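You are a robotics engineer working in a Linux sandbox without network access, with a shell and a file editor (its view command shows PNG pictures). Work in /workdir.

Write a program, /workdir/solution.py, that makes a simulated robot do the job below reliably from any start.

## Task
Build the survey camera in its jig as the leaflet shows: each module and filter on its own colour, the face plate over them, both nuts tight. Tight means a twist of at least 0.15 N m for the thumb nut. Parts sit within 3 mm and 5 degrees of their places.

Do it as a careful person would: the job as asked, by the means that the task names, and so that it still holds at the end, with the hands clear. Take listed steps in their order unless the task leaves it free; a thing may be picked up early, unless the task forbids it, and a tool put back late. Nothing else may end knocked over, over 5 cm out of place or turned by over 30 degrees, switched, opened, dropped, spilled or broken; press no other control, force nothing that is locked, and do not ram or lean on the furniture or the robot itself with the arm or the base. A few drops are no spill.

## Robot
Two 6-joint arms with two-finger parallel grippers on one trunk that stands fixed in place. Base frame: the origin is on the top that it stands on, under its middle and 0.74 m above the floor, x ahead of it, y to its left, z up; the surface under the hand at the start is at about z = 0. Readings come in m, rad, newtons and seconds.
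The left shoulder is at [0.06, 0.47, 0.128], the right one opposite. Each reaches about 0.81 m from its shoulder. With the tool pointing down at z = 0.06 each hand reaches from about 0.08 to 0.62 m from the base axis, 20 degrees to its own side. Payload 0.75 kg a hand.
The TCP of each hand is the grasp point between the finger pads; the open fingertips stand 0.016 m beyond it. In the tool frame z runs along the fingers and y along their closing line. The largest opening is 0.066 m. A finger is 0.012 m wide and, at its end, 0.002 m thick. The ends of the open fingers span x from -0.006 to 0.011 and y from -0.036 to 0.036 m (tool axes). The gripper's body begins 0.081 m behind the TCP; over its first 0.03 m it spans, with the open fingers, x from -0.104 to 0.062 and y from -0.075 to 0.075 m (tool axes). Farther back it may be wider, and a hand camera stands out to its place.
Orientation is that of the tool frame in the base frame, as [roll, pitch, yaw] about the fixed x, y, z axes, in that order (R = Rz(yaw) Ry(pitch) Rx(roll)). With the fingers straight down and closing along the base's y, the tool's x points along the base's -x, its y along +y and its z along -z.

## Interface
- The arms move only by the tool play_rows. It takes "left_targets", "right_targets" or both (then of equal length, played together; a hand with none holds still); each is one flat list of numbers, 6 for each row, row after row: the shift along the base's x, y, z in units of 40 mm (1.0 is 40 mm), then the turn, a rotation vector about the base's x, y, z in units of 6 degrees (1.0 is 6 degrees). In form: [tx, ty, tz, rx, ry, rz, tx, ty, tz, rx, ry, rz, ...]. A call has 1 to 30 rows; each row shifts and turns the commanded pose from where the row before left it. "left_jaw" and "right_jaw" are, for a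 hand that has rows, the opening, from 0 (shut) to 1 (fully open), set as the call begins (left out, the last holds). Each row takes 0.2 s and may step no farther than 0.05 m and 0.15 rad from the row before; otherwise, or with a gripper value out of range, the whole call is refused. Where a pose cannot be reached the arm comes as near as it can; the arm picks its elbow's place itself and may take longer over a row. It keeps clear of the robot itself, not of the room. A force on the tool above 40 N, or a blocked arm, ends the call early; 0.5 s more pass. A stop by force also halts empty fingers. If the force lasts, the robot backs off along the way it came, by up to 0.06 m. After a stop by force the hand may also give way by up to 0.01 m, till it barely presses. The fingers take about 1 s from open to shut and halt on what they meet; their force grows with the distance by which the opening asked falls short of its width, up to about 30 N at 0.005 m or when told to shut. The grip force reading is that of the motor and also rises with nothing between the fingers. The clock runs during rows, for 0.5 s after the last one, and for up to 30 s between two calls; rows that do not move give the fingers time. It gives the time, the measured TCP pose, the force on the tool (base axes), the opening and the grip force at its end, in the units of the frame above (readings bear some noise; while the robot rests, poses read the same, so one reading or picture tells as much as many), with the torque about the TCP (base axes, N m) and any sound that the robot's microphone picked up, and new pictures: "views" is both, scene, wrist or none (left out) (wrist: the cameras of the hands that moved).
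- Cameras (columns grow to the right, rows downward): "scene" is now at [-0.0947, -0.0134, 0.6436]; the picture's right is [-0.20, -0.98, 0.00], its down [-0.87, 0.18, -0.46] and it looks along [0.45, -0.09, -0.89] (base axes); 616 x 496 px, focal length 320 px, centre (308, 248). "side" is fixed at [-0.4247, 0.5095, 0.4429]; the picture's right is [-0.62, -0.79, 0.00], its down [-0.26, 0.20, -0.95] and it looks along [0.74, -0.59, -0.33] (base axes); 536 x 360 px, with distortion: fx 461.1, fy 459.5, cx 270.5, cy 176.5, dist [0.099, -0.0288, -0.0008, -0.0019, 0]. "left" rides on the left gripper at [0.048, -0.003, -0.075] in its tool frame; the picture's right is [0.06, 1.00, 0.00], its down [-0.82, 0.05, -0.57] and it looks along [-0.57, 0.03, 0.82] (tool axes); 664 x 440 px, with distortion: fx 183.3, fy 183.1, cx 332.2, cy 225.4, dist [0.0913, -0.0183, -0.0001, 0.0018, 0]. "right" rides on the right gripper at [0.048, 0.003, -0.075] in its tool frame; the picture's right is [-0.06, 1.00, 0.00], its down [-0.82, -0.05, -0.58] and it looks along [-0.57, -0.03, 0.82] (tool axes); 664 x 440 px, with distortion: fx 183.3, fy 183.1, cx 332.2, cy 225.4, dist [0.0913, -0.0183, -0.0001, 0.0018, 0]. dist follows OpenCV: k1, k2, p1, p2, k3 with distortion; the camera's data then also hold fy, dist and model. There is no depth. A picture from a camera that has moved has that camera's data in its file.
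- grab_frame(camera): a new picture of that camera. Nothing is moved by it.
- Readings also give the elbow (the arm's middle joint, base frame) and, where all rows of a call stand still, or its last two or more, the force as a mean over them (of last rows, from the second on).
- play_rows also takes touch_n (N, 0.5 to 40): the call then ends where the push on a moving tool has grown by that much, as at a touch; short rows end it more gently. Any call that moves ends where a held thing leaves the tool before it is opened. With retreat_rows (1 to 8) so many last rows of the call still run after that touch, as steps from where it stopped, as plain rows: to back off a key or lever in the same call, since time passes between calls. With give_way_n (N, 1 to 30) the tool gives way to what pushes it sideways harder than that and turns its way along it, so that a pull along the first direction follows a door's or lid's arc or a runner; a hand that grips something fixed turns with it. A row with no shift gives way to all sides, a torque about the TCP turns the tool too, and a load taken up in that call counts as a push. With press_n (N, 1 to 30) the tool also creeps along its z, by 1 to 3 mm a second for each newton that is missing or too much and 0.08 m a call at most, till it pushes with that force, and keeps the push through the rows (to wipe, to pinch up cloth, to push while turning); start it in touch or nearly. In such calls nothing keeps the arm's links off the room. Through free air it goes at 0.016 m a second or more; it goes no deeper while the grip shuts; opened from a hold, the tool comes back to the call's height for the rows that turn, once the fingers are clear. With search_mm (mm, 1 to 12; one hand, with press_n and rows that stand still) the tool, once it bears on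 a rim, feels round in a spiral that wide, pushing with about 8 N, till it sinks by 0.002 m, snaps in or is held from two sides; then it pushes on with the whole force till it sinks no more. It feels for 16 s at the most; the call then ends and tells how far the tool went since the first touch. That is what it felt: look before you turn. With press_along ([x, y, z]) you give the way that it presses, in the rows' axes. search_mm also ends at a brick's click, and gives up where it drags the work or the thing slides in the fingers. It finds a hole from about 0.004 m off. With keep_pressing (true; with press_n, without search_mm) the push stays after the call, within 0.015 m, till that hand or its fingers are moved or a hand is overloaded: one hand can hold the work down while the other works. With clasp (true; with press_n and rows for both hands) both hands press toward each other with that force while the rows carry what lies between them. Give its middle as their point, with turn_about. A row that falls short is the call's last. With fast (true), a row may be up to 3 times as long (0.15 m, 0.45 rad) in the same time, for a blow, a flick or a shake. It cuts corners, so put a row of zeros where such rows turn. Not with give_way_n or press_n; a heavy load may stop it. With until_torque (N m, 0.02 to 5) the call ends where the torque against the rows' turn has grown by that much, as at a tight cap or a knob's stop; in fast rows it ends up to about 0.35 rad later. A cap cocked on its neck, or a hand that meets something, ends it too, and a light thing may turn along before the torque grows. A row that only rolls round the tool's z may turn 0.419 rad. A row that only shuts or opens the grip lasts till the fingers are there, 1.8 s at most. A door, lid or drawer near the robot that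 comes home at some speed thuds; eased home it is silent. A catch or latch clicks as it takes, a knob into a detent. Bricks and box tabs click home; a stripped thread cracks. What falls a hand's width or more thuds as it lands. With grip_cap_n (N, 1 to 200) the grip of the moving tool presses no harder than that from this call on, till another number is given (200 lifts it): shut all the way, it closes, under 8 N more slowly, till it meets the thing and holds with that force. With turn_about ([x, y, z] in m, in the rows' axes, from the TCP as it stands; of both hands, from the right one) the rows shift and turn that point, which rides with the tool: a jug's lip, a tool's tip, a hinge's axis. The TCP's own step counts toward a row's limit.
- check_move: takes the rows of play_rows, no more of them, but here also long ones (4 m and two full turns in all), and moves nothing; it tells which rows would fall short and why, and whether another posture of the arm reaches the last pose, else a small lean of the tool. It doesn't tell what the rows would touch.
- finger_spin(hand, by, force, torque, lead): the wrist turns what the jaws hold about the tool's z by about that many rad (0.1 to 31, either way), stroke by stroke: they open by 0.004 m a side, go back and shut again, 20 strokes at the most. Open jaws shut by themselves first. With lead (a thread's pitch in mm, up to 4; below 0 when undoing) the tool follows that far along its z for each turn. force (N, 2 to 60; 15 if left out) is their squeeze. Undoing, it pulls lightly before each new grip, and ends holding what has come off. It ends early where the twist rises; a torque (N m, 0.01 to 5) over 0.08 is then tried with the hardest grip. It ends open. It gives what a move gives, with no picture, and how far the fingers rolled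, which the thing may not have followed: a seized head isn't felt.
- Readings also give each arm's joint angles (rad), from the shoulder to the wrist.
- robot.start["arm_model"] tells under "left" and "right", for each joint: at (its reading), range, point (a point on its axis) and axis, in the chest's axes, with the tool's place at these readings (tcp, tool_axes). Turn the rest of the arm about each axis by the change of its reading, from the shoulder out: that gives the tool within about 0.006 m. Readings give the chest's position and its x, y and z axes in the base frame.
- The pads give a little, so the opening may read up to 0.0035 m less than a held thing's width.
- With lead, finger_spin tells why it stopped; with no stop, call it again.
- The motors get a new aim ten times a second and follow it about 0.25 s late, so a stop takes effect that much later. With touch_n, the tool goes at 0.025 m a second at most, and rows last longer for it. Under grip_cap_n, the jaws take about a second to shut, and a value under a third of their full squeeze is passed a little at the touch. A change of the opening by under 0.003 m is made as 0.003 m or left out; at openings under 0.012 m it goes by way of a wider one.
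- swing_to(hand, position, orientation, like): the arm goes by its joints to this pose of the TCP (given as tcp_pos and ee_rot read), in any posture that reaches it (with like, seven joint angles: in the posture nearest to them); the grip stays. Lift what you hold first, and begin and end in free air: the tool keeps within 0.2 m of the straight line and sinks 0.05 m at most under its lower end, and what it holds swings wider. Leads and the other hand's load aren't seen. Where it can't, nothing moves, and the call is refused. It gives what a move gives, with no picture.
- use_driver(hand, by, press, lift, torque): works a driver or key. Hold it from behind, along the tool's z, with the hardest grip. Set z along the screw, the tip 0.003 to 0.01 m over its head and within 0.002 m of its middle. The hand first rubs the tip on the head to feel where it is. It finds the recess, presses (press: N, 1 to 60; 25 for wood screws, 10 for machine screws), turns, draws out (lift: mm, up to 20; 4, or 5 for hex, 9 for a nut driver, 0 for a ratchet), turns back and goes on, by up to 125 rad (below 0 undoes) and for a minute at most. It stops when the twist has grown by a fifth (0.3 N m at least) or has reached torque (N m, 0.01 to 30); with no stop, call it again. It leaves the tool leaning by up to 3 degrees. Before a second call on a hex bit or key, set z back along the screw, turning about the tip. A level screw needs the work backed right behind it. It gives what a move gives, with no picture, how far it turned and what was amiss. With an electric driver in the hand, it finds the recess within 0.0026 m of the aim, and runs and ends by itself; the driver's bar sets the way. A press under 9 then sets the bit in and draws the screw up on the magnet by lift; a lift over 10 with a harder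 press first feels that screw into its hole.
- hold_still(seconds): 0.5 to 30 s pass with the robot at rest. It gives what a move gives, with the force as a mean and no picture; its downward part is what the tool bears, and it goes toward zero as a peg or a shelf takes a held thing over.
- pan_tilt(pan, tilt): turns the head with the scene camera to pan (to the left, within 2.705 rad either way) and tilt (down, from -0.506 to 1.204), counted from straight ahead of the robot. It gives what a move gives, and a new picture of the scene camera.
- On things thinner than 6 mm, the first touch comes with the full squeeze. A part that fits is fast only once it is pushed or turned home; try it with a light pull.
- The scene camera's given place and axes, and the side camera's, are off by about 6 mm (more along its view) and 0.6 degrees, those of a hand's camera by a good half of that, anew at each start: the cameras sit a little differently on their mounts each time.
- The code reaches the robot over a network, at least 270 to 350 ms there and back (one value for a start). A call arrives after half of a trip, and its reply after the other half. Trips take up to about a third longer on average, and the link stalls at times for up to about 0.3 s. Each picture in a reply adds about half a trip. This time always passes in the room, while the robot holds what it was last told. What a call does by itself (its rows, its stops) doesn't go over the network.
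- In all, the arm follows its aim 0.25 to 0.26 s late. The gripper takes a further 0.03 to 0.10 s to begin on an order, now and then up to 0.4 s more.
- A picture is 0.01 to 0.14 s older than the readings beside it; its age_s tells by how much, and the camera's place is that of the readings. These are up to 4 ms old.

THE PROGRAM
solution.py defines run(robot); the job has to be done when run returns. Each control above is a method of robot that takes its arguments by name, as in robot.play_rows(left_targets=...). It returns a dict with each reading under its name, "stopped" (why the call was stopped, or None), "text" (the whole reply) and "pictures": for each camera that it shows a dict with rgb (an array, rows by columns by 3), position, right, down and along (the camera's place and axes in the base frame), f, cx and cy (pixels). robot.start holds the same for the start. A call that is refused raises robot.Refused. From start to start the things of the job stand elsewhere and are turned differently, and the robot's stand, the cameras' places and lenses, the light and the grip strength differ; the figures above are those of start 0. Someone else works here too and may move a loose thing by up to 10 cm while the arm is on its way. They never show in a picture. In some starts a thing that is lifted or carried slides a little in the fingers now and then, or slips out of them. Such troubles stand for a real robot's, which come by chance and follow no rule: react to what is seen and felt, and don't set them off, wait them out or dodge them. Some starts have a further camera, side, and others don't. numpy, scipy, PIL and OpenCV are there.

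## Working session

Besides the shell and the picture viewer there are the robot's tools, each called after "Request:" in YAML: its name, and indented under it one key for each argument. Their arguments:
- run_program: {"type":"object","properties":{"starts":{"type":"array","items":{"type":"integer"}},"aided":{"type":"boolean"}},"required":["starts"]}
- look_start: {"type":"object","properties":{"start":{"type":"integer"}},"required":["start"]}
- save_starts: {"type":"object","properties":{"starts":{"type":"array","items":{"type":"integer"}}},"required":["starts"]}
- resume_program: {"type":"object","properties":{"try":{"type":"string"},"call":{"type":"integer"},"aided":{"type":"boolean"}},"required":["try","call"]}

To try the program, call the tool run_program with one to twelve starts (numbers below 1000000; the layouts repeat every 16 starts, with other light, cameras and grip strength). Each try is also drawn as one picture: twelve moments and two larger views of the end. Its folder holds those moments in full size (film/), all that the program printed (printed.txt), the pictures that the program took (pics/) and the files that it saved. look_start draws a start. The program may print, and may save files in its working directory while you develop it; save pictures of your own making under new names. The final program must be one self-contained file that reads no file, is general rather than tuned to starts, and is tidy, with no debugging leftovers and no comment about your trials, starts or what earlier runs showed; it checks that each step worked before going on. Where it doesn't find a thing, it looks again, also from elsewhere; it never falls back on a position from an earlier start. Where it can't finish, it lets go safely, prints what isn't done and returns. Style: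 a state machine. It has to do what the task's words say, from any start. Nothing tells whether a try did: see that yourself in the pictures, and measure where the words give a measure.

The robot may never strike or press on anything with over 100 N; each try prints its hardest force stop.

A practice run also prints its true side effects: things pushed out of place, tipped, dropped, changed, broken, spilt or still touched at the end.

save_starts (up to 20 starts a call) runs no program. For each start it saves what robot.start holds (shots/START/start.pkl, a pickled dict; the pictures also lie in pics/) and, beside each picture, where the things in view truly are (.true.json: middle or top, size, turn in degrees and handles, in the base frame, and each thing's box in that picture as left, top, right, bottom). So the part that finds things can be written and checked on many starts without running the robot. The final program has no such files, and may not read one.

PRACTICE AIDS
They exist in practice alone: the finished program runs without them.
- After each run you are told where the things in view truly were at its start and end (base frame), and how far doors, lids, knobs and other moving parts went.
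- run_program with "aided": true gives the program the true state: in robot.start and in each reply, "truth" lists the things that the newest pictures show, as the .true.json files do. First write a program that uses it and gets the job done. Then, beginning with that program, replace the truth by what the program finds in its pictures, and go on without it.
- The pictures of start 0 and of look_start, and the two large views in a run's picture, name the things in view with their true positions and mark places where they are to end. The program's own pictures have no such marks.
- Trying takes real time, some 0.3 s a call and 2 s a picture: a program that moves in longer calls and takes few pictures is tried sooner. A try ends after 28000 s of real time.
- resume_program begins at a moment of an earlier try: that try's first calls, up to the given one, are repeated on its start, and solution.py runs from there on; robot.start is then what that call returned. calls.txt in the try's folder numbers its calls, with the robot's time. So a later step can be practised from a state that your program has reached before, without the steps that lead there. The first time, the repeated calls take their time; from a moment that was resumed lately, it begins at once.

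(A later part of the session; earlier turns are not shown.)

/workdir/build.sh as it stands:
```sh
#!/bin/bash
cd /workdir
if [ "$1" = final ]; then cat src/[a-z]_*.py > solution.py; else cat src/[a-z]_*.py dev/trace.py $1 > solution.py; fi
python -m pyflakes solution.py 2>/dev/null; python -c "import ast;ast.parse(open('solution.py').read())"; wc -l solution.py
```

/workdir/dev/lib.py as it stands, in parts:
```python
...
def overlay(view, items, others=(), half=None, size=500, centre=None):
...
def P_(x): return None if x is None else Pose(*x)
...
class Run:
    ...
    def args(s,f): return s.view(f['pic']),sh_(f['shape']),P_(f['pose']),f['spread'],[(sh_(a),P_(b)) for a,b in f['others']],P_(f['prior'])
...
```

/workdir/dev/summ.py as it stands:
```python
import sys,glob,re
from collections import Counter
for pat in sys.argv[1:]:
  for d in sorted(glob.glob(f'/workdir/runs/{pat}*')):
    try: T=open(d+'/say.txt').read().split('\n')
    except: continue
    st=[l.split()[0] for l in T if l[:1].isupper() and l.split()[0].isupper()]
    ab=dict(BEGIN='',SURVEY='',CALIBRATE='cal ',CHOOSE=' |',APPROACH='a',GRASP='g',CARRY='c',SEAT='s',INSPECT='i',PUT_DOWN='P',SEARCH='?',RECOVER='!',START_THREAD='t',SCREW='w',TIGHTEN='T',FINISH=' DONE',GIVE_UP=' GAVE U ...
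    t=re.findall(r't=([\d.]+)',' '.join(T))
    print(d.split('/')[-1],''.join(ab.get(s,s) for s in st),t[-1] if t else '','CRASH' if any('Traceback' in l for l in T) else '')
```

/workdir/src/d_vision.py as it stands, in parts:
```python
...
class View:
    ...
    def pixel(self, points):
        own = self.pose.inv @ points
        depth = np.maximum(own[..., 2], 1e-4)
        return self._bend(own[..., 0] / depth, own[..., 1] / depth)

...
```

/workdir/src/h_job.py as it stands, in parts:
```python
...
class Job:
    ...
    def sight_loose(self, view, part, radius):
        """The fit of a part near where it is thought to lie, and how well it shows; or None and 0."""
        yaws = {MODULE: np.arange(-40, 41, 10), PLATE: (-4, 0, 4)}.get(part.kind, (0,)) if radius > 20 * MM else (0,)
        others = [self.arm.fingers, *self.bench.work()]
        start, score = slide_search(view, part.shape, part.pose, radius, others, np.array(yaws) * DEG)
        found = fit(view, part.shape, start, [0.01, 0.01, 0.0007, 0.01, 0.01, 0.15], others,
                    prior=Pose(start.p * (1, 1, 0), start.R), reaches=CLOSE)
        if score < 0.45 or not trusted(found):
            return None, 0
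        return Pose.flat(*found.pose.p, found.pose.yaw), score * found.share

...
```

```bash
cd /workdir && sed -i 's/if score < 0.45 or not trusted(found):/if score < 0.33 or found.share < 0.6 or not trusted(found):/' src/h_job.py && ./build.sh
```

```text
1687 solution.py
```

Request:
run_program:
  starts: [48,49,50,52]
  aided: true

```text
start 48: the program ran to its end; ended at 439 s after 180 calls; force stops 0; side effects: none; picture: runs/024_start48/film.png
truly, at the start (base frame, m): blue camera module middle [0.323, 0.182, 0.02], turned -180.0 degrees; blue lens filter middle [0.164, -0.367, 0.009], turned 87.0 degrees; green camera module middle [0.38, 0.078, 0.02], turned 115.0 degrees; green lens filter middle [0.39, -0.016, 0.009], turned 14.0 degrees; red camera module middle [0.4, 0.196, 0.02], turned -83.0 degrees; red lens filter middle [0.222, -0.235, 0.009], turned -7.0 degrees; purple camera module middle [0.301, 0.337, 0.02], turned 11.0 degrees; purple lens filter middle [0.394, -0.323, 0.009], turned 44.0 degrees; face plate middle [0.329, -0.47, 0.013], turned 75.0 degrees; thumb nut middle [0.134, 0.025, 0.011], turned -76.0 degrees; thumb nut middle [0.236, 0.261, 0.011], turned -54.0 degrees; camera housing middle [0.288, -0.08, 0.032], turned -90.0 degrees; leaflet middle [0.567, -0.019, 0.133], turned -88.0 degrees; torch middle [0.663, 0.44, 0.022], turned -94.0 degrees
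truly, at the end (base frame, m): blue camera module middle [0.313, -0.055, 0.036], turned -180.0 degrees; blue lens filter middle [0.313, -0.055, 0.052], turned 56.0 degrees; green camera module middle [0.313, -0.105, 0.036], turned 0.0 degrees; green lens filter middle [0.314, -0.104, 0.052], turned 163.0 degrees; red camera module middle [0.263, -0.056, 0.036], turned -90.0 degrees; red lens filter middle [0.222, -0.235, 0.009], turned -7.0 degrees; purple camera module middle [0.263, -0.105, 0.036], turned -179.0 degrees; purple lens filter middle [0.394, -0.323, 0.009], turned 44.0 degrees; face plate middle [0.329, -0.47, 0.013], turned 75.0 degrees; thumb nut middle [0.134, 0.025, 0.011], turned -76.0 degrees; thumb nut middle [0.236, 0.261, 0.011], turned -54.0 degrees; torch middle [0.663, 0.44, 0.022], turned -94.0 degrees; camera housing middle [0.288, -0.08, 0.032], turned -90.0 degrees; tablet computer middle [0.663, -0.6, 0.004], turned -86.0 degrees
Stopped: the blue lens filter was not found. Not done: red lens filter, blue lens filter, purple lens filter, black face plate, gold thumb nut, gold thumb nut
visits to trouble states: {'search': 1}

start 49: the program ran to its end; ended at 407 s after 170 calls; force stops 0; side effects: none; picture: runs/024_start49/film.png
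truly, at the start (base frame, m): blue camera module middle [0.282, 0.289, 0.02], turned -112.0 degrees; blue lens filter middle [0.182, -0.06, 0.009], turned -144.0 degrees; green camera module middle [0.436, 0.458, 0.02], turned 170.0 degrees; green lens filter middle [0.342, -0.006, 0.009], turned 97.0 degrees; red camera module middle [0.286, 0.539, 0.02], turned 32.0 degrees; red lens filter middle [0.387, 0.077, 0.009], turned 31.0 degrees; purple camera module middle [0.443, 0.302, 0.02], turned -71.0 degrees; purple lens filter middle [0.28, -0.009, 0.009], turned -164.0 degrees; face plate middle [0.186, -0.289, 0.013], turned -124.0 degrees; thumb nut middle [0.33, 0.357, 0.011], turned -5.0 degrees; thumb nut middle [0.075, 0.11, 0.011], turned 58.0 degrees; tablet computer middle [0.663, -0.4, 0.004], turned -86.0 degrees; camera housing middle [0.288, 0.12, 0.032], turned -90.0 degrees; power bank middle [0.663, -0.72, 0.008], turned -94.0 degrees
truly, at the end (base frame, m): blue camera module middle [0.312, 0.145, 0.036], turned 0.0 degrees; blue lens filter middle [0.182, -0.06, 0.009], turned -144.0 degrees; green camera module middle [0.313, 0.095, 0.036], turned 90.0 degrees; green lens filter middle [0.342, -0.006, 0.009], turned 97.0 degrees; red camera module middle [0.263, 0.144, 0.036], turned 1.0 degrees; red lens filter middle [0.264, 0.144, 0.052], turned 31.0 degrees; purple camera module middle [0.263, 0.095, 0.036], turned 90.0 degrees; purple lens filter middle [0.28, -0.009, 0.009], turned -164.0 degrees; face plate middle [0.186, -0.289, 0.013], turned -124.0 degrees; thumb nut middle [0.33, 0.357, 0.011], turned -5.0 degrees; thumb nut middle [0.075, 0.11, 0.011], turned 58.0 degrees; camera housing middle [0.288, 0.12, 0.032],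 turned -90.0 degrees; tablet computer middle [0.663, -0.4, 0.004], turned -86.0 degrees; torch middle [0.663, 0.64, 0.022], turned -94.0 degrees
Stopped: the red lens filter was not found. Not done: red lens filter, green lens filter, blue lens filter, purple lens filter, black face plate, gold thumb nut, gold thumb nut
visits to trouble states: {'search': 1}

start 50: the program ran to its end; ended at 1002 s after 402 calls; force stops 0; side effects: none; picture: runs/024_start50/film.png
truly, at the start (base frame, m): blue camera module middle [0.389, -0.177, 0.02], turned -180.0 degrees; blue lens filter middle [0.087, -0.054, 0.009], turned -117.0 degrees; green camera module middle [0.443, -0.027, 0.02], turned 53.0 degrees; green lens filter middle [0.375, -0.082, 0.009], turned 19.0 degrees; red camera module middle [0.146, 0.199, 0.02], turned 179.0 degrees; red lens filter middle [0.296, 0.109, 0.009], turned 138.0 degrees; purple camera module middle [0.102, 0.296, 0.02], turned 86.0 degrees; purple lens filter middle [0.286, -0.323, 0.009], turned -177.0 degrees; face plate middle [0.36, -0.431, 0.013], turned 175.0 degrees; thumb nut middle [0.454, 0.182, 0.011], turned 117.0 degrees; thumb nut middle [0.391, 0.194, 0.011], turned 36.0 degrees; camera housing middle [0.288, -0.08, 0.032], turned -90.0 degrees; leaflet middle [0.653, -0.136, 0.133], turned -90.0 degrees
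truly, at the end (base frame, m): blue camera module middle [0.311, -0.056, 0.042], turned 180.0 degrees; blue lens filter middle [0.309, -0.056, 0.059], turned -60.0 degrees; green camera module middle [0.31, -0.105, 0.042], turned 0.0 degrees; green lens filter middle [0.308, -0.106, 0.059], turned -13.0 degrees; red camera module middle [0.261, -0.055, 0.038], turned -1.0 degrees; red lens filter middle [0.259, -0.055, 0.054], turned -19.0 degrees; purple camera module middle [0.261, -0.105, 0.038], turned -91.0 degrees; purple lens filter middle [0.259, -0.105, 0.054], turned 176.0 degrees; face plate middle [0.284, -0.08, 0.063], turned -91.0 degrees; thumb nut middle [0.282, -0.148, 0.069], turned 32.0 degrees; thumb nut middle [0.391, 0.194, 0.011], turned 36.0 degrees; torch middle [0.663, 0.44, 0.022], turned -94.0 degrees; camera housing middle [0.287, -0.08, 0.036], turned -91.0 degrees; tablet computer middle [0.663, -0.6, 0.004], turned -86.0 degrees
Stopped: 'approach' was tried too often. Not done: gold thumb nut, gold thumb nut
visits to trouble states: {'put_down': 1, 'recover': 1, 'search': 11}

start 52: the program ran to its end; ended at 1025 s after 447 calls; force stops 0; side effects: survey housing was pushed out of place; picture: runs/024_start52/film.png
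truly, at the start (base frame, m): blue camera module middle [0.136, 0.086, 0.02], turned -6.0 degrees; blue lens filter middle [0.402, -0.002, 0.009], turned 34.0 degrees; green camera module middle [0.237, 0.265, 0.02], turned -104.0 degrees; green lens filter middle [0.458, -0.156, 0.009], turned 167.0 degrees; red camera module middle [0.321, 0.255, 0.02], turned 106.0 degrees; red lens filter middle [0.441, 0.071, 0.009], turned -166.0 degrees; purple camera module middle [0.233, 0.421, 0.02], turned -101.0 degrees; purple lens filter middle [0.311, -0.143, 0.009], turned 89.0 degrees; face plate middle [0.253, -0.362, 0.013], turned 11.0 degrees; thumb nut middle [0.285, 0.202, 0.011], turned 61.0 degrees; thumb nut middle [0.158, 0.188, 0.011], turned 167.0 degrees; tablet computer middle [0.663, -0.5, 0.004], turned -86.0 degrees; camera housing middle [0.288, 0.02, 0.032], turned -90.0 degrees
truly, at the end (base frame, m): blue camera module middle [0.327, 0.086, 0.048], turned 44.0 degrees; blue lens filter middle [0.325, 0.084, 0.064], turned 170.0 degrees; green camera module middle [0.361, 0.05, 0.048], turned 43.0 degrees; green lens filter middle [0.359, 0.048, 0.064], turned 90.0 degrees; red camera module middle [0.291, 0.052, 0.04], turned 43.0 degrees; red lens filter middle [0.289, 0.05, 0.056], turned -152.0 degrees; purple camera module middle [0.326, 0.016, 0.039], turned 134.0 degrees; purple lens filter middle [0.324, 0.013, 0.056], turned -104.0 degrees; face plate middle [0.324, 0.049, 0.066], turned 133.0 degrees; thumb nut middle [0.277, 0.098, 0.068], turned 39.0 degrees; thumb nut middle [0.371, 0.0, 0.067], turned -22.0 degrees; torch middle [0.663, 0.54, 0.022], turned -94.0 degrees; tablet computer middle [0.663, -0.5, 0.004], turned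 -86.0 degrees; camera housing middle [0.327, 0.052, 0.04], turned -46.0 degrees
Stopped: the gold thumb nut was not found. Not done: gold thumb nut
visits to trouble states: {'search': 2, 'recover': 1}
```

```bash
cd /workdir && python dev/summ.py 024 && grep -n "" runs/024_start48/say.txt | tail -42 | cut -c1-220; grep -n "" runs/024_start49/say.txt | tail -32 | cut -c1-220
```

```text
024_start48 cal  |agcsi |agcsi |agcsi |agcsi |agcsi |agcsi? GAVE UP 435.1 
024_start49 cal  |agcsi |agcsi |agcssi |agcsi |agcsi? GAVE UP 403.4 
024_start50 cal  |agcsi |agcssi |agcsi |agcssi |agcsi |agcsi |agcsi |agcsi |agcsi |agcPagct!?a?a?a?a?a?a?a?a?a?a? GAVE UP 996.1 
024_start52 cal  |agcsi |agcsi |agcsi |agcsi |agcssi |agcsi |agcsi |a?agcsi |agcsi |agctwwwwwwT |agctwwwwwwTw!? GAVE UP 1025.1 
197:     fit inspect filter:gre 1.00 44 d [  0.9   1.2   0.3  11.3 -24.6  -0. ] at [ 317.6 -114.6   42.6] lean 1.5
198:CHOOSE green lens filter right c136 t=321.9 cpu=21 
199:APPROACH blue lens filter right c136 t=321.9 cpu=21 
200:   look#45 c138 t=328.2 w=41.5 tool [ 167.4 -372.1  111.3] truth [([164, -367, 9], 87.0, 0)]
201:     slide filter:blu 0.50 [4. 2. 0. 0.]
202:     fit sight_loose filter:blu 0.95 88 d [-1.1 -0.6 -0.6  3.8  6.5 -0. ] at [ 163.3 -374.9   -0.6] lean 0.4
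203:GRASP blue lens filter right c138 t=328.2 cpu=21 
204:   look#46 c141 t=334.1 w=41.5 tool [ 173.3 -369.6   62.5] truth [([164, -367, 9], 87.0, 0)]
205:     slide filter:blu 0.58 [0. 0. 0. 0.]
206:     fit sight_loose filter:blu 0.94 87 d [ 0.  -0.2 -0.7  7.   6.4 -0. ] at [ 163.3 -375.1   -1.3] lean 0.5
207:   grip t=340.0 w=20.8 g=32.8 tz=0.0 q5=0.126 lag5=-2  
208:CARRY blue lens filter right c145 t=342.7 cpu=22 
209:   look#47 c146 t=343.7 w=20.8 tool [ 168.1 -371.9  108.8] truth [([163, -367, 99], 87.0, 0)]
210:     fit sight_held filter:blu 0.92 66 d [-0.  -0.1  0.4 -4.7  7.5 -0. ] at [ 162.2 -375.4   89.5] lean 0.2
211:SEAT blue lens filter right c147 t=348.2 cpu=22 
212:   look#48 c149 t=351.1 w=20.8 tool [325.1 -63.3  97.7] truth [([314, -52, 89], 55.0, 0)]
213:     fit sight_held filter:blu 0.88 42 d [ 0.1 -0.1 -0.9 -8.6 -1.8 -1.6] at [318.1 -63.4  77.6] lean 0.6
214:     fit sight_work housing:whi 0.99 242 d [ 0.2 -0.3  0.1  0.6 -0.2  0.9] at [291.9 -90.6  -0. ] lean 0.1
215:     fit seat module:blu 0.00 0 d [0. 0. 0. 0. 0. 0.] at [317.5 -65.2  16.4] lean 0.1
216:   look#49 c153 t=358.8 w=20.8 tool [324.6 -65.   78.8] truth [([313, -54, 70], 56.0, 0)]
217:     fit sight_held filter:blu 0.89 42 d [-0.   0.  -0.2  1.7  1.1  0.3] at [317.7 -64.9  58.4] lean 0.2
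218:     fit sight_work housing:whi 0.99 229 d [-0.2 -0.  -0.2 -1.2 -1.5 -0.8] at [291.6 -90.6  -0.2] lean 0.0
219:     offset [ 0.2  0.5 16.2] lean 0.2 held [-1.9 -0.2 21.4]
220:   look#50 c155 t=363.6 w=20.8 tool [324.5 -66.5  60.7] truth [([313, -55, 52], 55.0, 0)]
221:     fit sight_held filter:blu 0.90 37 d [  0.4  -0.2   0.1 -10.3 -20.5  -2.1] at [317.9 -66.6  40.5] lean 1.3
222:     fit sight_work housing:whi 0.99 237 d [ 0.1 -0.1 -0.   1.2  0.1  0.5] at [291.7 -90.7  -0.3] lean 0.0
223:     offset [ 1.2 -0.8 -1.8] lean 1.4 held [-2.2 -0.3 21.2]
224:   grip t=366.2 w=31.9 g=0.1 tz=-0.04 q5=0.860 lag5=-2  
225:INSPECT blue lens filter right c157 t=368.4 cpu=24 
226:   look#51 c158 t=369.5 w=31.9 tool [323.6 -68.3 103.5] truth [([313, -55, 52], 56.0, 0)]
227:     fit sight_work housing:whi 1.00 307 d [-0.1  0.   0.3 -0.2  0.4  0. ] at [291.6 -90.7   0.1] lean 0.0
228:     fit inspect filter:blu 1.00 33 d [ 0.1 -0.2 -5.7 -0.3 13.2  0. ] at [317.4 -65.5  36.9] lean 0.8
229:SEARCH blue lens filter right c158 t=369.5 cpu=25 
230:   look#52 c164 t=387.9 w=65.7 tool [259.3  48.5 169.7] truth [([313, -55, 52], 56.0, 0)]
231:   look#53 c166 t=393.9 w=65.7 tool [358.9 248.1 174.8] truth [([313, -55, 52], 56.0, 0)]
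232:   look#54 c168 t=399.9 w=65.7 tool [120.4 201.6 173.8] truth [([313, -55, 52], 56.0, 0)]
233:   look#55 c170 t=406.7 w=65.7 tool [359.8 500.1 165.8] truth [([313, -55, 52], 56.0, 0)]
234:   look#56 c173 t=416.2 w=66.0 tool [259.2 -50.2 162.7] truth [([313, -55, 52], 56.0, 0)]
235:   look#57 c175 t=422.1 w=66.0 tool [ 358.  -249.9  171.2] truth [([313, -55, 52], 56.0, 0)]
236:   look#58 c177 t=428.2 w=66.0 tool [ 120.  -199.6  173.4] truth [([313, -55, 52], 56.0, 0)]
237:   look#59 c179 t=435.1 w=66.0 tool [ 358.6 -498.   168.3] truth [([313, -55, 52], 56.0, 0)]
238:GIVE_UP blue lens filter right c179 t=435.1 cpu=38 the blue lens filter was not found
199:   grip t=310.1 w=20.9 g=33.3 tz=0.0 q5=-2.283 lag5=0  
200:CARRY red lens filter left c135 t=312.7 cpu=21 
201:   look#44 c136 t=313.8 w=20.9 tool [381.   80.8 103.5] truth [([386, 76, 93], 31.0, 0)]
202:     fit sight_held filter:red 0.88 65 d [-0.1  0.1  1.1  9.6  9.4 -0.1] at [383.8  81.   83.7] lean 1.2
203:SEAT red lens filter left c137 t=316.7 cpu=21 
204:   look#45 c139 t=319.6 w=20.9 tool [258.2 149.7 101.5] truth [([263, 144, 92], 32.0, 1)]
205:     fit sight_held filter:red 0.87 55 d [ 0.4  0.1  0.5  4.2 -7.5  0.1] at [261.8 149.7  82.1] lean 0.6
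206:     fit sight_work housing:whi 0.98 304 d [-0.2 -0.2  0.1 -0.5  0.1 -1.2] at [285.9 124.7   0. ] lean 0.0
207:     fit seat module:red 0.90 27 d [ 0.5 -0.3  0.  -0.6 -0.5 -4.7] at [261.1 149.6  16.5] lean 0.0
208:   look#46 c142 t=325.3 w=20.9 tool [257.7 149.6  77.1] truth [([263, 144, 67], 31.0, 1)]
209:     fit sight_held filter:red 0.89 49 d [-0.8 -0.2 -1.1 -3.1 15.4 -0.1] at [260.3 149.4  56.7] lean 0.9
210:     fit sight_work housing:whi 0.98 291 d [ 0.   0.   0.1 -0.6 -0.4  0.8] at [285.9 124.8   0.1] lean 0.0
211:     offset [-0.8 -0.3 14.1] lean 0.9 held [ 2.6 -0.1 20.5]
212:   look#47 c144 t=329.8 w=20.9 tool [258.3 149.6  62.5] truth [([264, 144, 52], 31.0, 1)]
213:     fit sight_held filter:red 0.93 52 d [ 0.   0.1  0.6  5.1 10.1 -0.2] at [261.3 149.5  42.7] lean 0.6
214:     fit sight_work housing:whi 0.99 277 d [-0.1  0.1  0.  -0.5  0.2 -0.9] at [285.8 124.9   0.1] lean 0.1
215:     offset [ 0.2 -0.3  0.1] lean 0.7 held [ 2.6 -0.2 19.9]
216:   grip t=331.8 w=31.8 g=0.0 tz=-0.07 q5=-2.125 lag5=3  
217:INSPECT red lens filter left c146 t=334.1 cpu=22 
218:   look#48 c147 t=335.1 w=31.8 tool [257.7 150.9 108.5] truth [([264, 144, 52], 31.0, 0)]
219:     fit sight_work housing:whi 0.99 325 d [ 0.  -0.3 -0.3  1.4 -1.4  1.4] at [285.9 124.6  -0.1] lean 0.1
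220:     fit inspect filter:red 1.00 43 d [-0.2 -0.6 -3.2 14.2 -9.3  0. ] at [260.8 148.9  39.2] lean 1.0
221:SEARCH red lens filter left c147 t=335.1 cpu=23 
222:   look#49 c154 t=357.1 w=65.8 tool [261.4  50.5 169.1] truth [([264, 144, 52], 31.0, 0)]
223:   look#50 c156 t=363.0 w=65.8 tool [361.1 248.3 171.1] truth [([264, 144, 52], 31.0, 0)]
224:   look#51 c158 t=369.1 w=65.8 tool [119.5 201.8 173. ] truth [([264, 144, 52], 31.0, 0)]
225:   look#52 c160 t=375.9 w=65.8 tool [359.  500.2 167.2] truth [([264, 144, 52], 31.0, 0)]
226:   look#53 c163 t=385.1 w=65.9 tool [261.  -50.9 164.4] truth [([264, 144, 52], 31.0, 0)]
227:   look#54 c165 t=390.8 w=65.9 tool [ 358.8 -250.9  173.9] truth [([264, 144, 52], 31.0, 0)]
228:   look#55 c167 t=396.6 w=65.9 tool [ 119.8 -199.3  172.6] truth [([264, 144, 52], 31.0, 0)]
229:   look#56 c169 t=403.4 w=65.9 tool [ 360.1 -499.1  165.8] truth [([264, 144, 52], 31.0, 0)]
230:GIVE_UP red lens filter right c169 t=403.4 cpu=36 the red lens filter was not found
```

```bash
cd /workdir && cat > dev/t.py <<'EOF'
from lib import *
ims=[]
for r in ('024_start48','024_start49','024_start50','024_start52'):
    R=Run(r)
    for f in R.fits:
        if f['who']=='inspect' and len(f['shape'])==4:
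            v,shape,pose,spread,others,prior=R.args(f)
            c=v.pixel(pose@np.array([0,0,.012]))
            print(r,f['pic'],shape[0].paint,np.round((P_(f['found']).p-pose.p)*1e3,1),round(f['share'],2),f['count'])
            if abs((P_(f['found']).p-pose.p)[2])>.002: ims+=[overlay(v,[(shape,pose)],others,half=32,centre=c,size=400),overlay(v,[(shape,P_(f['found']))],others,half=32,centre=c,size=400)]
cv2.imwrite('view/a.png',np.vstack([np.hstack(ims[i:i+4]) for i in range(0,len(ims)//4*4,4)]))
EOF
cd dev && python t.py && cd .. ; ls view/a.png dev/view 2>/dev/null; grep -n "" runs/024_start50/say.txt | sed -n '/START_THREAD/,$p' | head -60 | cut -c1-260
```

```text
024_start48 44 green [0.9 1.2 0.3] 1.0 44
024_start48 51 blue [ 0.1 -0.2 -5.7] 1.0 33
024_start49 48 red [-0.2 -0.6 -3.2] 1.0 43
024_start50 53 purple [-0.1 -0.2 -1.4] 1.0 42
024_start50 60 green [0.2 0.2 0.1] 1.0 41
024_start50 67 blue [ 0.2  0.9 -0.1] 1.0 34
024_start50 74 red [ 0.2 -0.3  1.4] 0.95 39
024_start52 47 red [-0.5  0.2  0.7] 0.91 40
024_start52 54 blue [-0.4 -0.1  0.7] 0.98 52
024_start52 61 purple [-1.1 -0.2 -2.2] 0.85 41
024_start52 69 green [-0.1  0.2  0.4] 1.0 45
view/a.png
391:START_THREAD gold thumb nut right c289 t=660.0 cpu=46 
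392:   roll t=661.5 w=22.5 g=33.2 tz=0.05 q5=2.837 lag5=13  
393:   look#89 c292 t=664.6 w=22.5 tool [ 283.9 -152.4   89.6] truth [([288, -148, 81], -110.0, 0), ([391, 194, 11], 36.0, 0)]
394:     fit sight_held nut:gol 0.95 38 d [  0.4   0.2  -0.3  22.9 -22.   -0.6] at [ 284.4 -151.9   70.3] lean 2.8
395:     fit sight_work plate:bla 0.82 128 d [-0.4 -0.3 -1.2 -0.8 -1.4 -2.8] at [283.7 -83.4  44.5] lean 0.1
396:   look#90 c296 t=671.9 w=22.5 tool [ 281.8 -154.2   76.8] truth [([286, -151, 69], -110.0, 0), ([391, 194, 11], 36.0, 0)]
397:     fit sight_held nut:gol 1.00 40 d [ 0.2  0.2  0.2  2.7 -3.9 -0.1] at [ 282.6 -153.7   57.8] lean 3.0
398:     fit sight_work plate:bla 0.87 122 d [-0.   0.5  0.1  1.8  3.1  1.7] at [283.6 -83.   44.6] lean 0.1
399:     offset [-0.6  0.8  4. ] lean 0.4 held [ 0.8  0.6 19. ]
400:   look#91 c298 t=675.9 w=22.5 tool [ 282.5 -153.6   74.2] truth [([286, -150, 66], -110.0, 0), ([391, 194, 11], 36.0, 0)]
401:     fit sight_held nut:gol 0.90 36 d [-0.1 -0.1  0.  -2.8  1.5  0. ] at [ 283.1 -153.    55.2] lean 2.8
402:     fit sight_work plate:bla 0.87 114 d [ 0.2 -0.2  0.1 -1.4 -0.4 -0.8] at [283.8 -83.2  44.7] lean 0.1
403:     offset [-0.1  0.1  1.2] lean 0.2 held [ 0.7  0.5 19. ]
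404:   roll t=681.3 w=0.0 g=19.7 tz=0.06 q5=-2.464 lag5=-0 stopped in row 18 (right hand): the held thing left the tool; the commanded pose is now the measured one 
405:RECOVER gold thumb nut right c299 t=681.3 cpu=48 stopped in row 18 (right hand): the held thing left the tool; the commanded pose is now the measured one
406:   grip t=682.9 w=30.0 g=0.0 tz=0.03 q5=-2.461 lag5=-3  
407:SEARCH gold thumb nut right c302 t=686.1 cpu=48 
408:   look#92 c309 t=707.3 w=65.7 tool [262.7  51.8 165.9] truth [([282, -148, 69], 32.0, 5), ([391, 194, 11], 36.0, 0)]
409:APPROACH gold thumb nut left c309 t=707.3 cpu=50 
410:   look#93 c312 t=718.2 w=41.1 tool [ 304.4 -222.6  107.6] truth [([282, -148, 69], 32.0, 5), ([391, 194, 11], 36.0, 0)]
411:     slide nut:gol 0.01 [ 6. -8.  0.  0.]
412:     fit sight_loose nut:gol 0.00 0 d [0. 0. 0. 0. 0. 0.] at [ 309.2 -231.4    0. ] lean 0.0
413:SEARCH gold thumb nut right c312 t=718.2 cpu=51 
414:   look#94 c318 t=734.8 w=65.7 tool [262.8  49.8 169.9] truth [([282, -148, 69], 32.0, 5), ([391, 194, 11], 36.0, 0)]
415:APPROACH gold thumb nut left c318 t=734.8 cpu=53 
416:   look#95 c321 t=747.2 w=41.1 tool [ 301.6 -219.7  106. ] truth [([282, -148, 69], 32.0, 5), ([391, 194, 11], 36.0, 0)]
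417:     slide nut:gol 0.08 [ 0. 36.  0.  0.]
418:     fit sight_loose nut:gol 0.07 3 d [-0.7 -0.2  0.  -0.1 -0.1  0. ] at [ 301.5 -185.9    0. ] lean 0.0
419:SEARCH gold thumb nut right c321 t=747.2 cpu=54 
420:   look#96 c327 t=765.4 w=65.7 tool [263.4  47.5 170.5] truth [([282, -148, 69], 32.0, 5), ([391, 194, 11], 36.0, 0)]
421:APPROACH gold thumb nut left c327 t=765.4 cpu=56 
422:   look#97 c330 t=775.8 w=41.1 tool [ 302.7 -219.9  104.4] truth [([282, -148, 69], 32.0, 5), ([391, 194, 11], 36.0, 0)]
423:     slide nut:gol 0.01 [ 14. -24.   0.   0.]
424:     fit sight_loose nut:gol 0.00 0 d [0. 0. 0. 0. 0. 0.] at [ 315.8 -244.7    0. ] lean 0.0
425:SEARCH gold thumb nut right c330 t=775.8 cpu=56 
426:   look#98 c336 t=792.1 w=65.7 tool [260.2  48.7 169.6] truth [([282, -148, 69], 32.0, 5), ([391, 194, 11], 36.0, 0)]
427:APPROACH gold thumb nut left c336 t=792.1 cpu=58 
428:   look#99 c339 t=802.5 w=41.1 tool [ 303.9 -222.3  106.1] truth [([282, -148, 69], 32.0, 5), ([391, 194, 11], 36.0, 0)]
429:     slide nut:gol 0.01 [ -4. -34.   0.   0.]
430:     fit sight_loose nut:gol 0.00 0 d [0. 0. 0. 0. 0. 0.] at [ 299.5 -255.4    0. ] lean 0.0
431:SEARCH gold thumb nut right c339 t=802.5 cpu=58 
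432:   look#100 c345 t=818.9 w=65.7 tool [261.5  50.3 169. ] truth [([282, -148, 69], 32.0, 5), ([391, 194, 11], 36.0, 0)]
433:APPROACH gold thumb nut left c345 t=818.9 cpu=61 
434:   look#101 c349 t=833.7 w=41.1 tool [ 303.3 -221.7  107.3] truth [([282, -148, 69], 32.0, 5), ([391, 194, 11], 36.0, 0)]
435:     slide nut:gol 0.01 [  0. -28.   0.   0.]
436:     fit sight_loose nut:gol 0.00 0 d [0. 0. 0. 0. 0. 0.] at [ 302.6 -250.1    0. ] lean 0.0
437:SEARCH gold thumb nut right c349 t=833.7 cpu=61 
438:   look#102 c356 t=854.5 w=65.7 tool [260.3  50.6 169.8] truth [([282, -148, 69], 32.0, 5), ([391, 194, 11], 36.0, 0)]
439:APPROACH gold thumb nut left c356 t=854.5 cpu=63 
440:   look#103 c359 t=866.7 w=41.1 tool [ 302.7 -223.9  105.6] truth [([282, -148, 69], 32.0, 5), ([391, 194, 11], 36.0, 0)]
441:     slide nut:gol 0.01 [-10. -12.   0.   0.]
442:     fit sight_loose nut:gol 0.00 0 d [0. 0. 0. 0. 0. 0.] at [ 292.9 -233.5    0. ] lean 0.0
443:SEARCH gold thumb nut right c359 t=866.7 cpu=63 
444:   look#104 c365 t=885.0 w=65.7 tool [257.7  50.2 169. ] truth [([282, -148, 69], 32.0, 5), ([391, 194, 11], 36.0, 0)]
445:APPROACH gold thumb nut left c365 t=885.0 cpu=65 
446:   look#105 c368 t=895.5 w=41.1 tool [ 305.5 -222.   108.3] truth [([282, -148, 69], 32.0, 5), ([391, 194, 11], 36.0, 0)]
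447:     slide nut:gol 0.01 [ 0. -6.  0.  0.]
448:     fit sight_loose nut:gol 0.00 0 d [0. 0. 0. 0. 0. 0.] at [ 304.3 -228.3    0. ] lean 0.0
449:SEARCH gold thumb nut right c368 t=895.5 cpu=66 
450:   look#106 c374 t=911.8 w=65.7 tool [258.9  46.3 169.9] truth [([282, -148, 69], 32.0, 5), ([391, 194, 11], 36.0, 0)]
```

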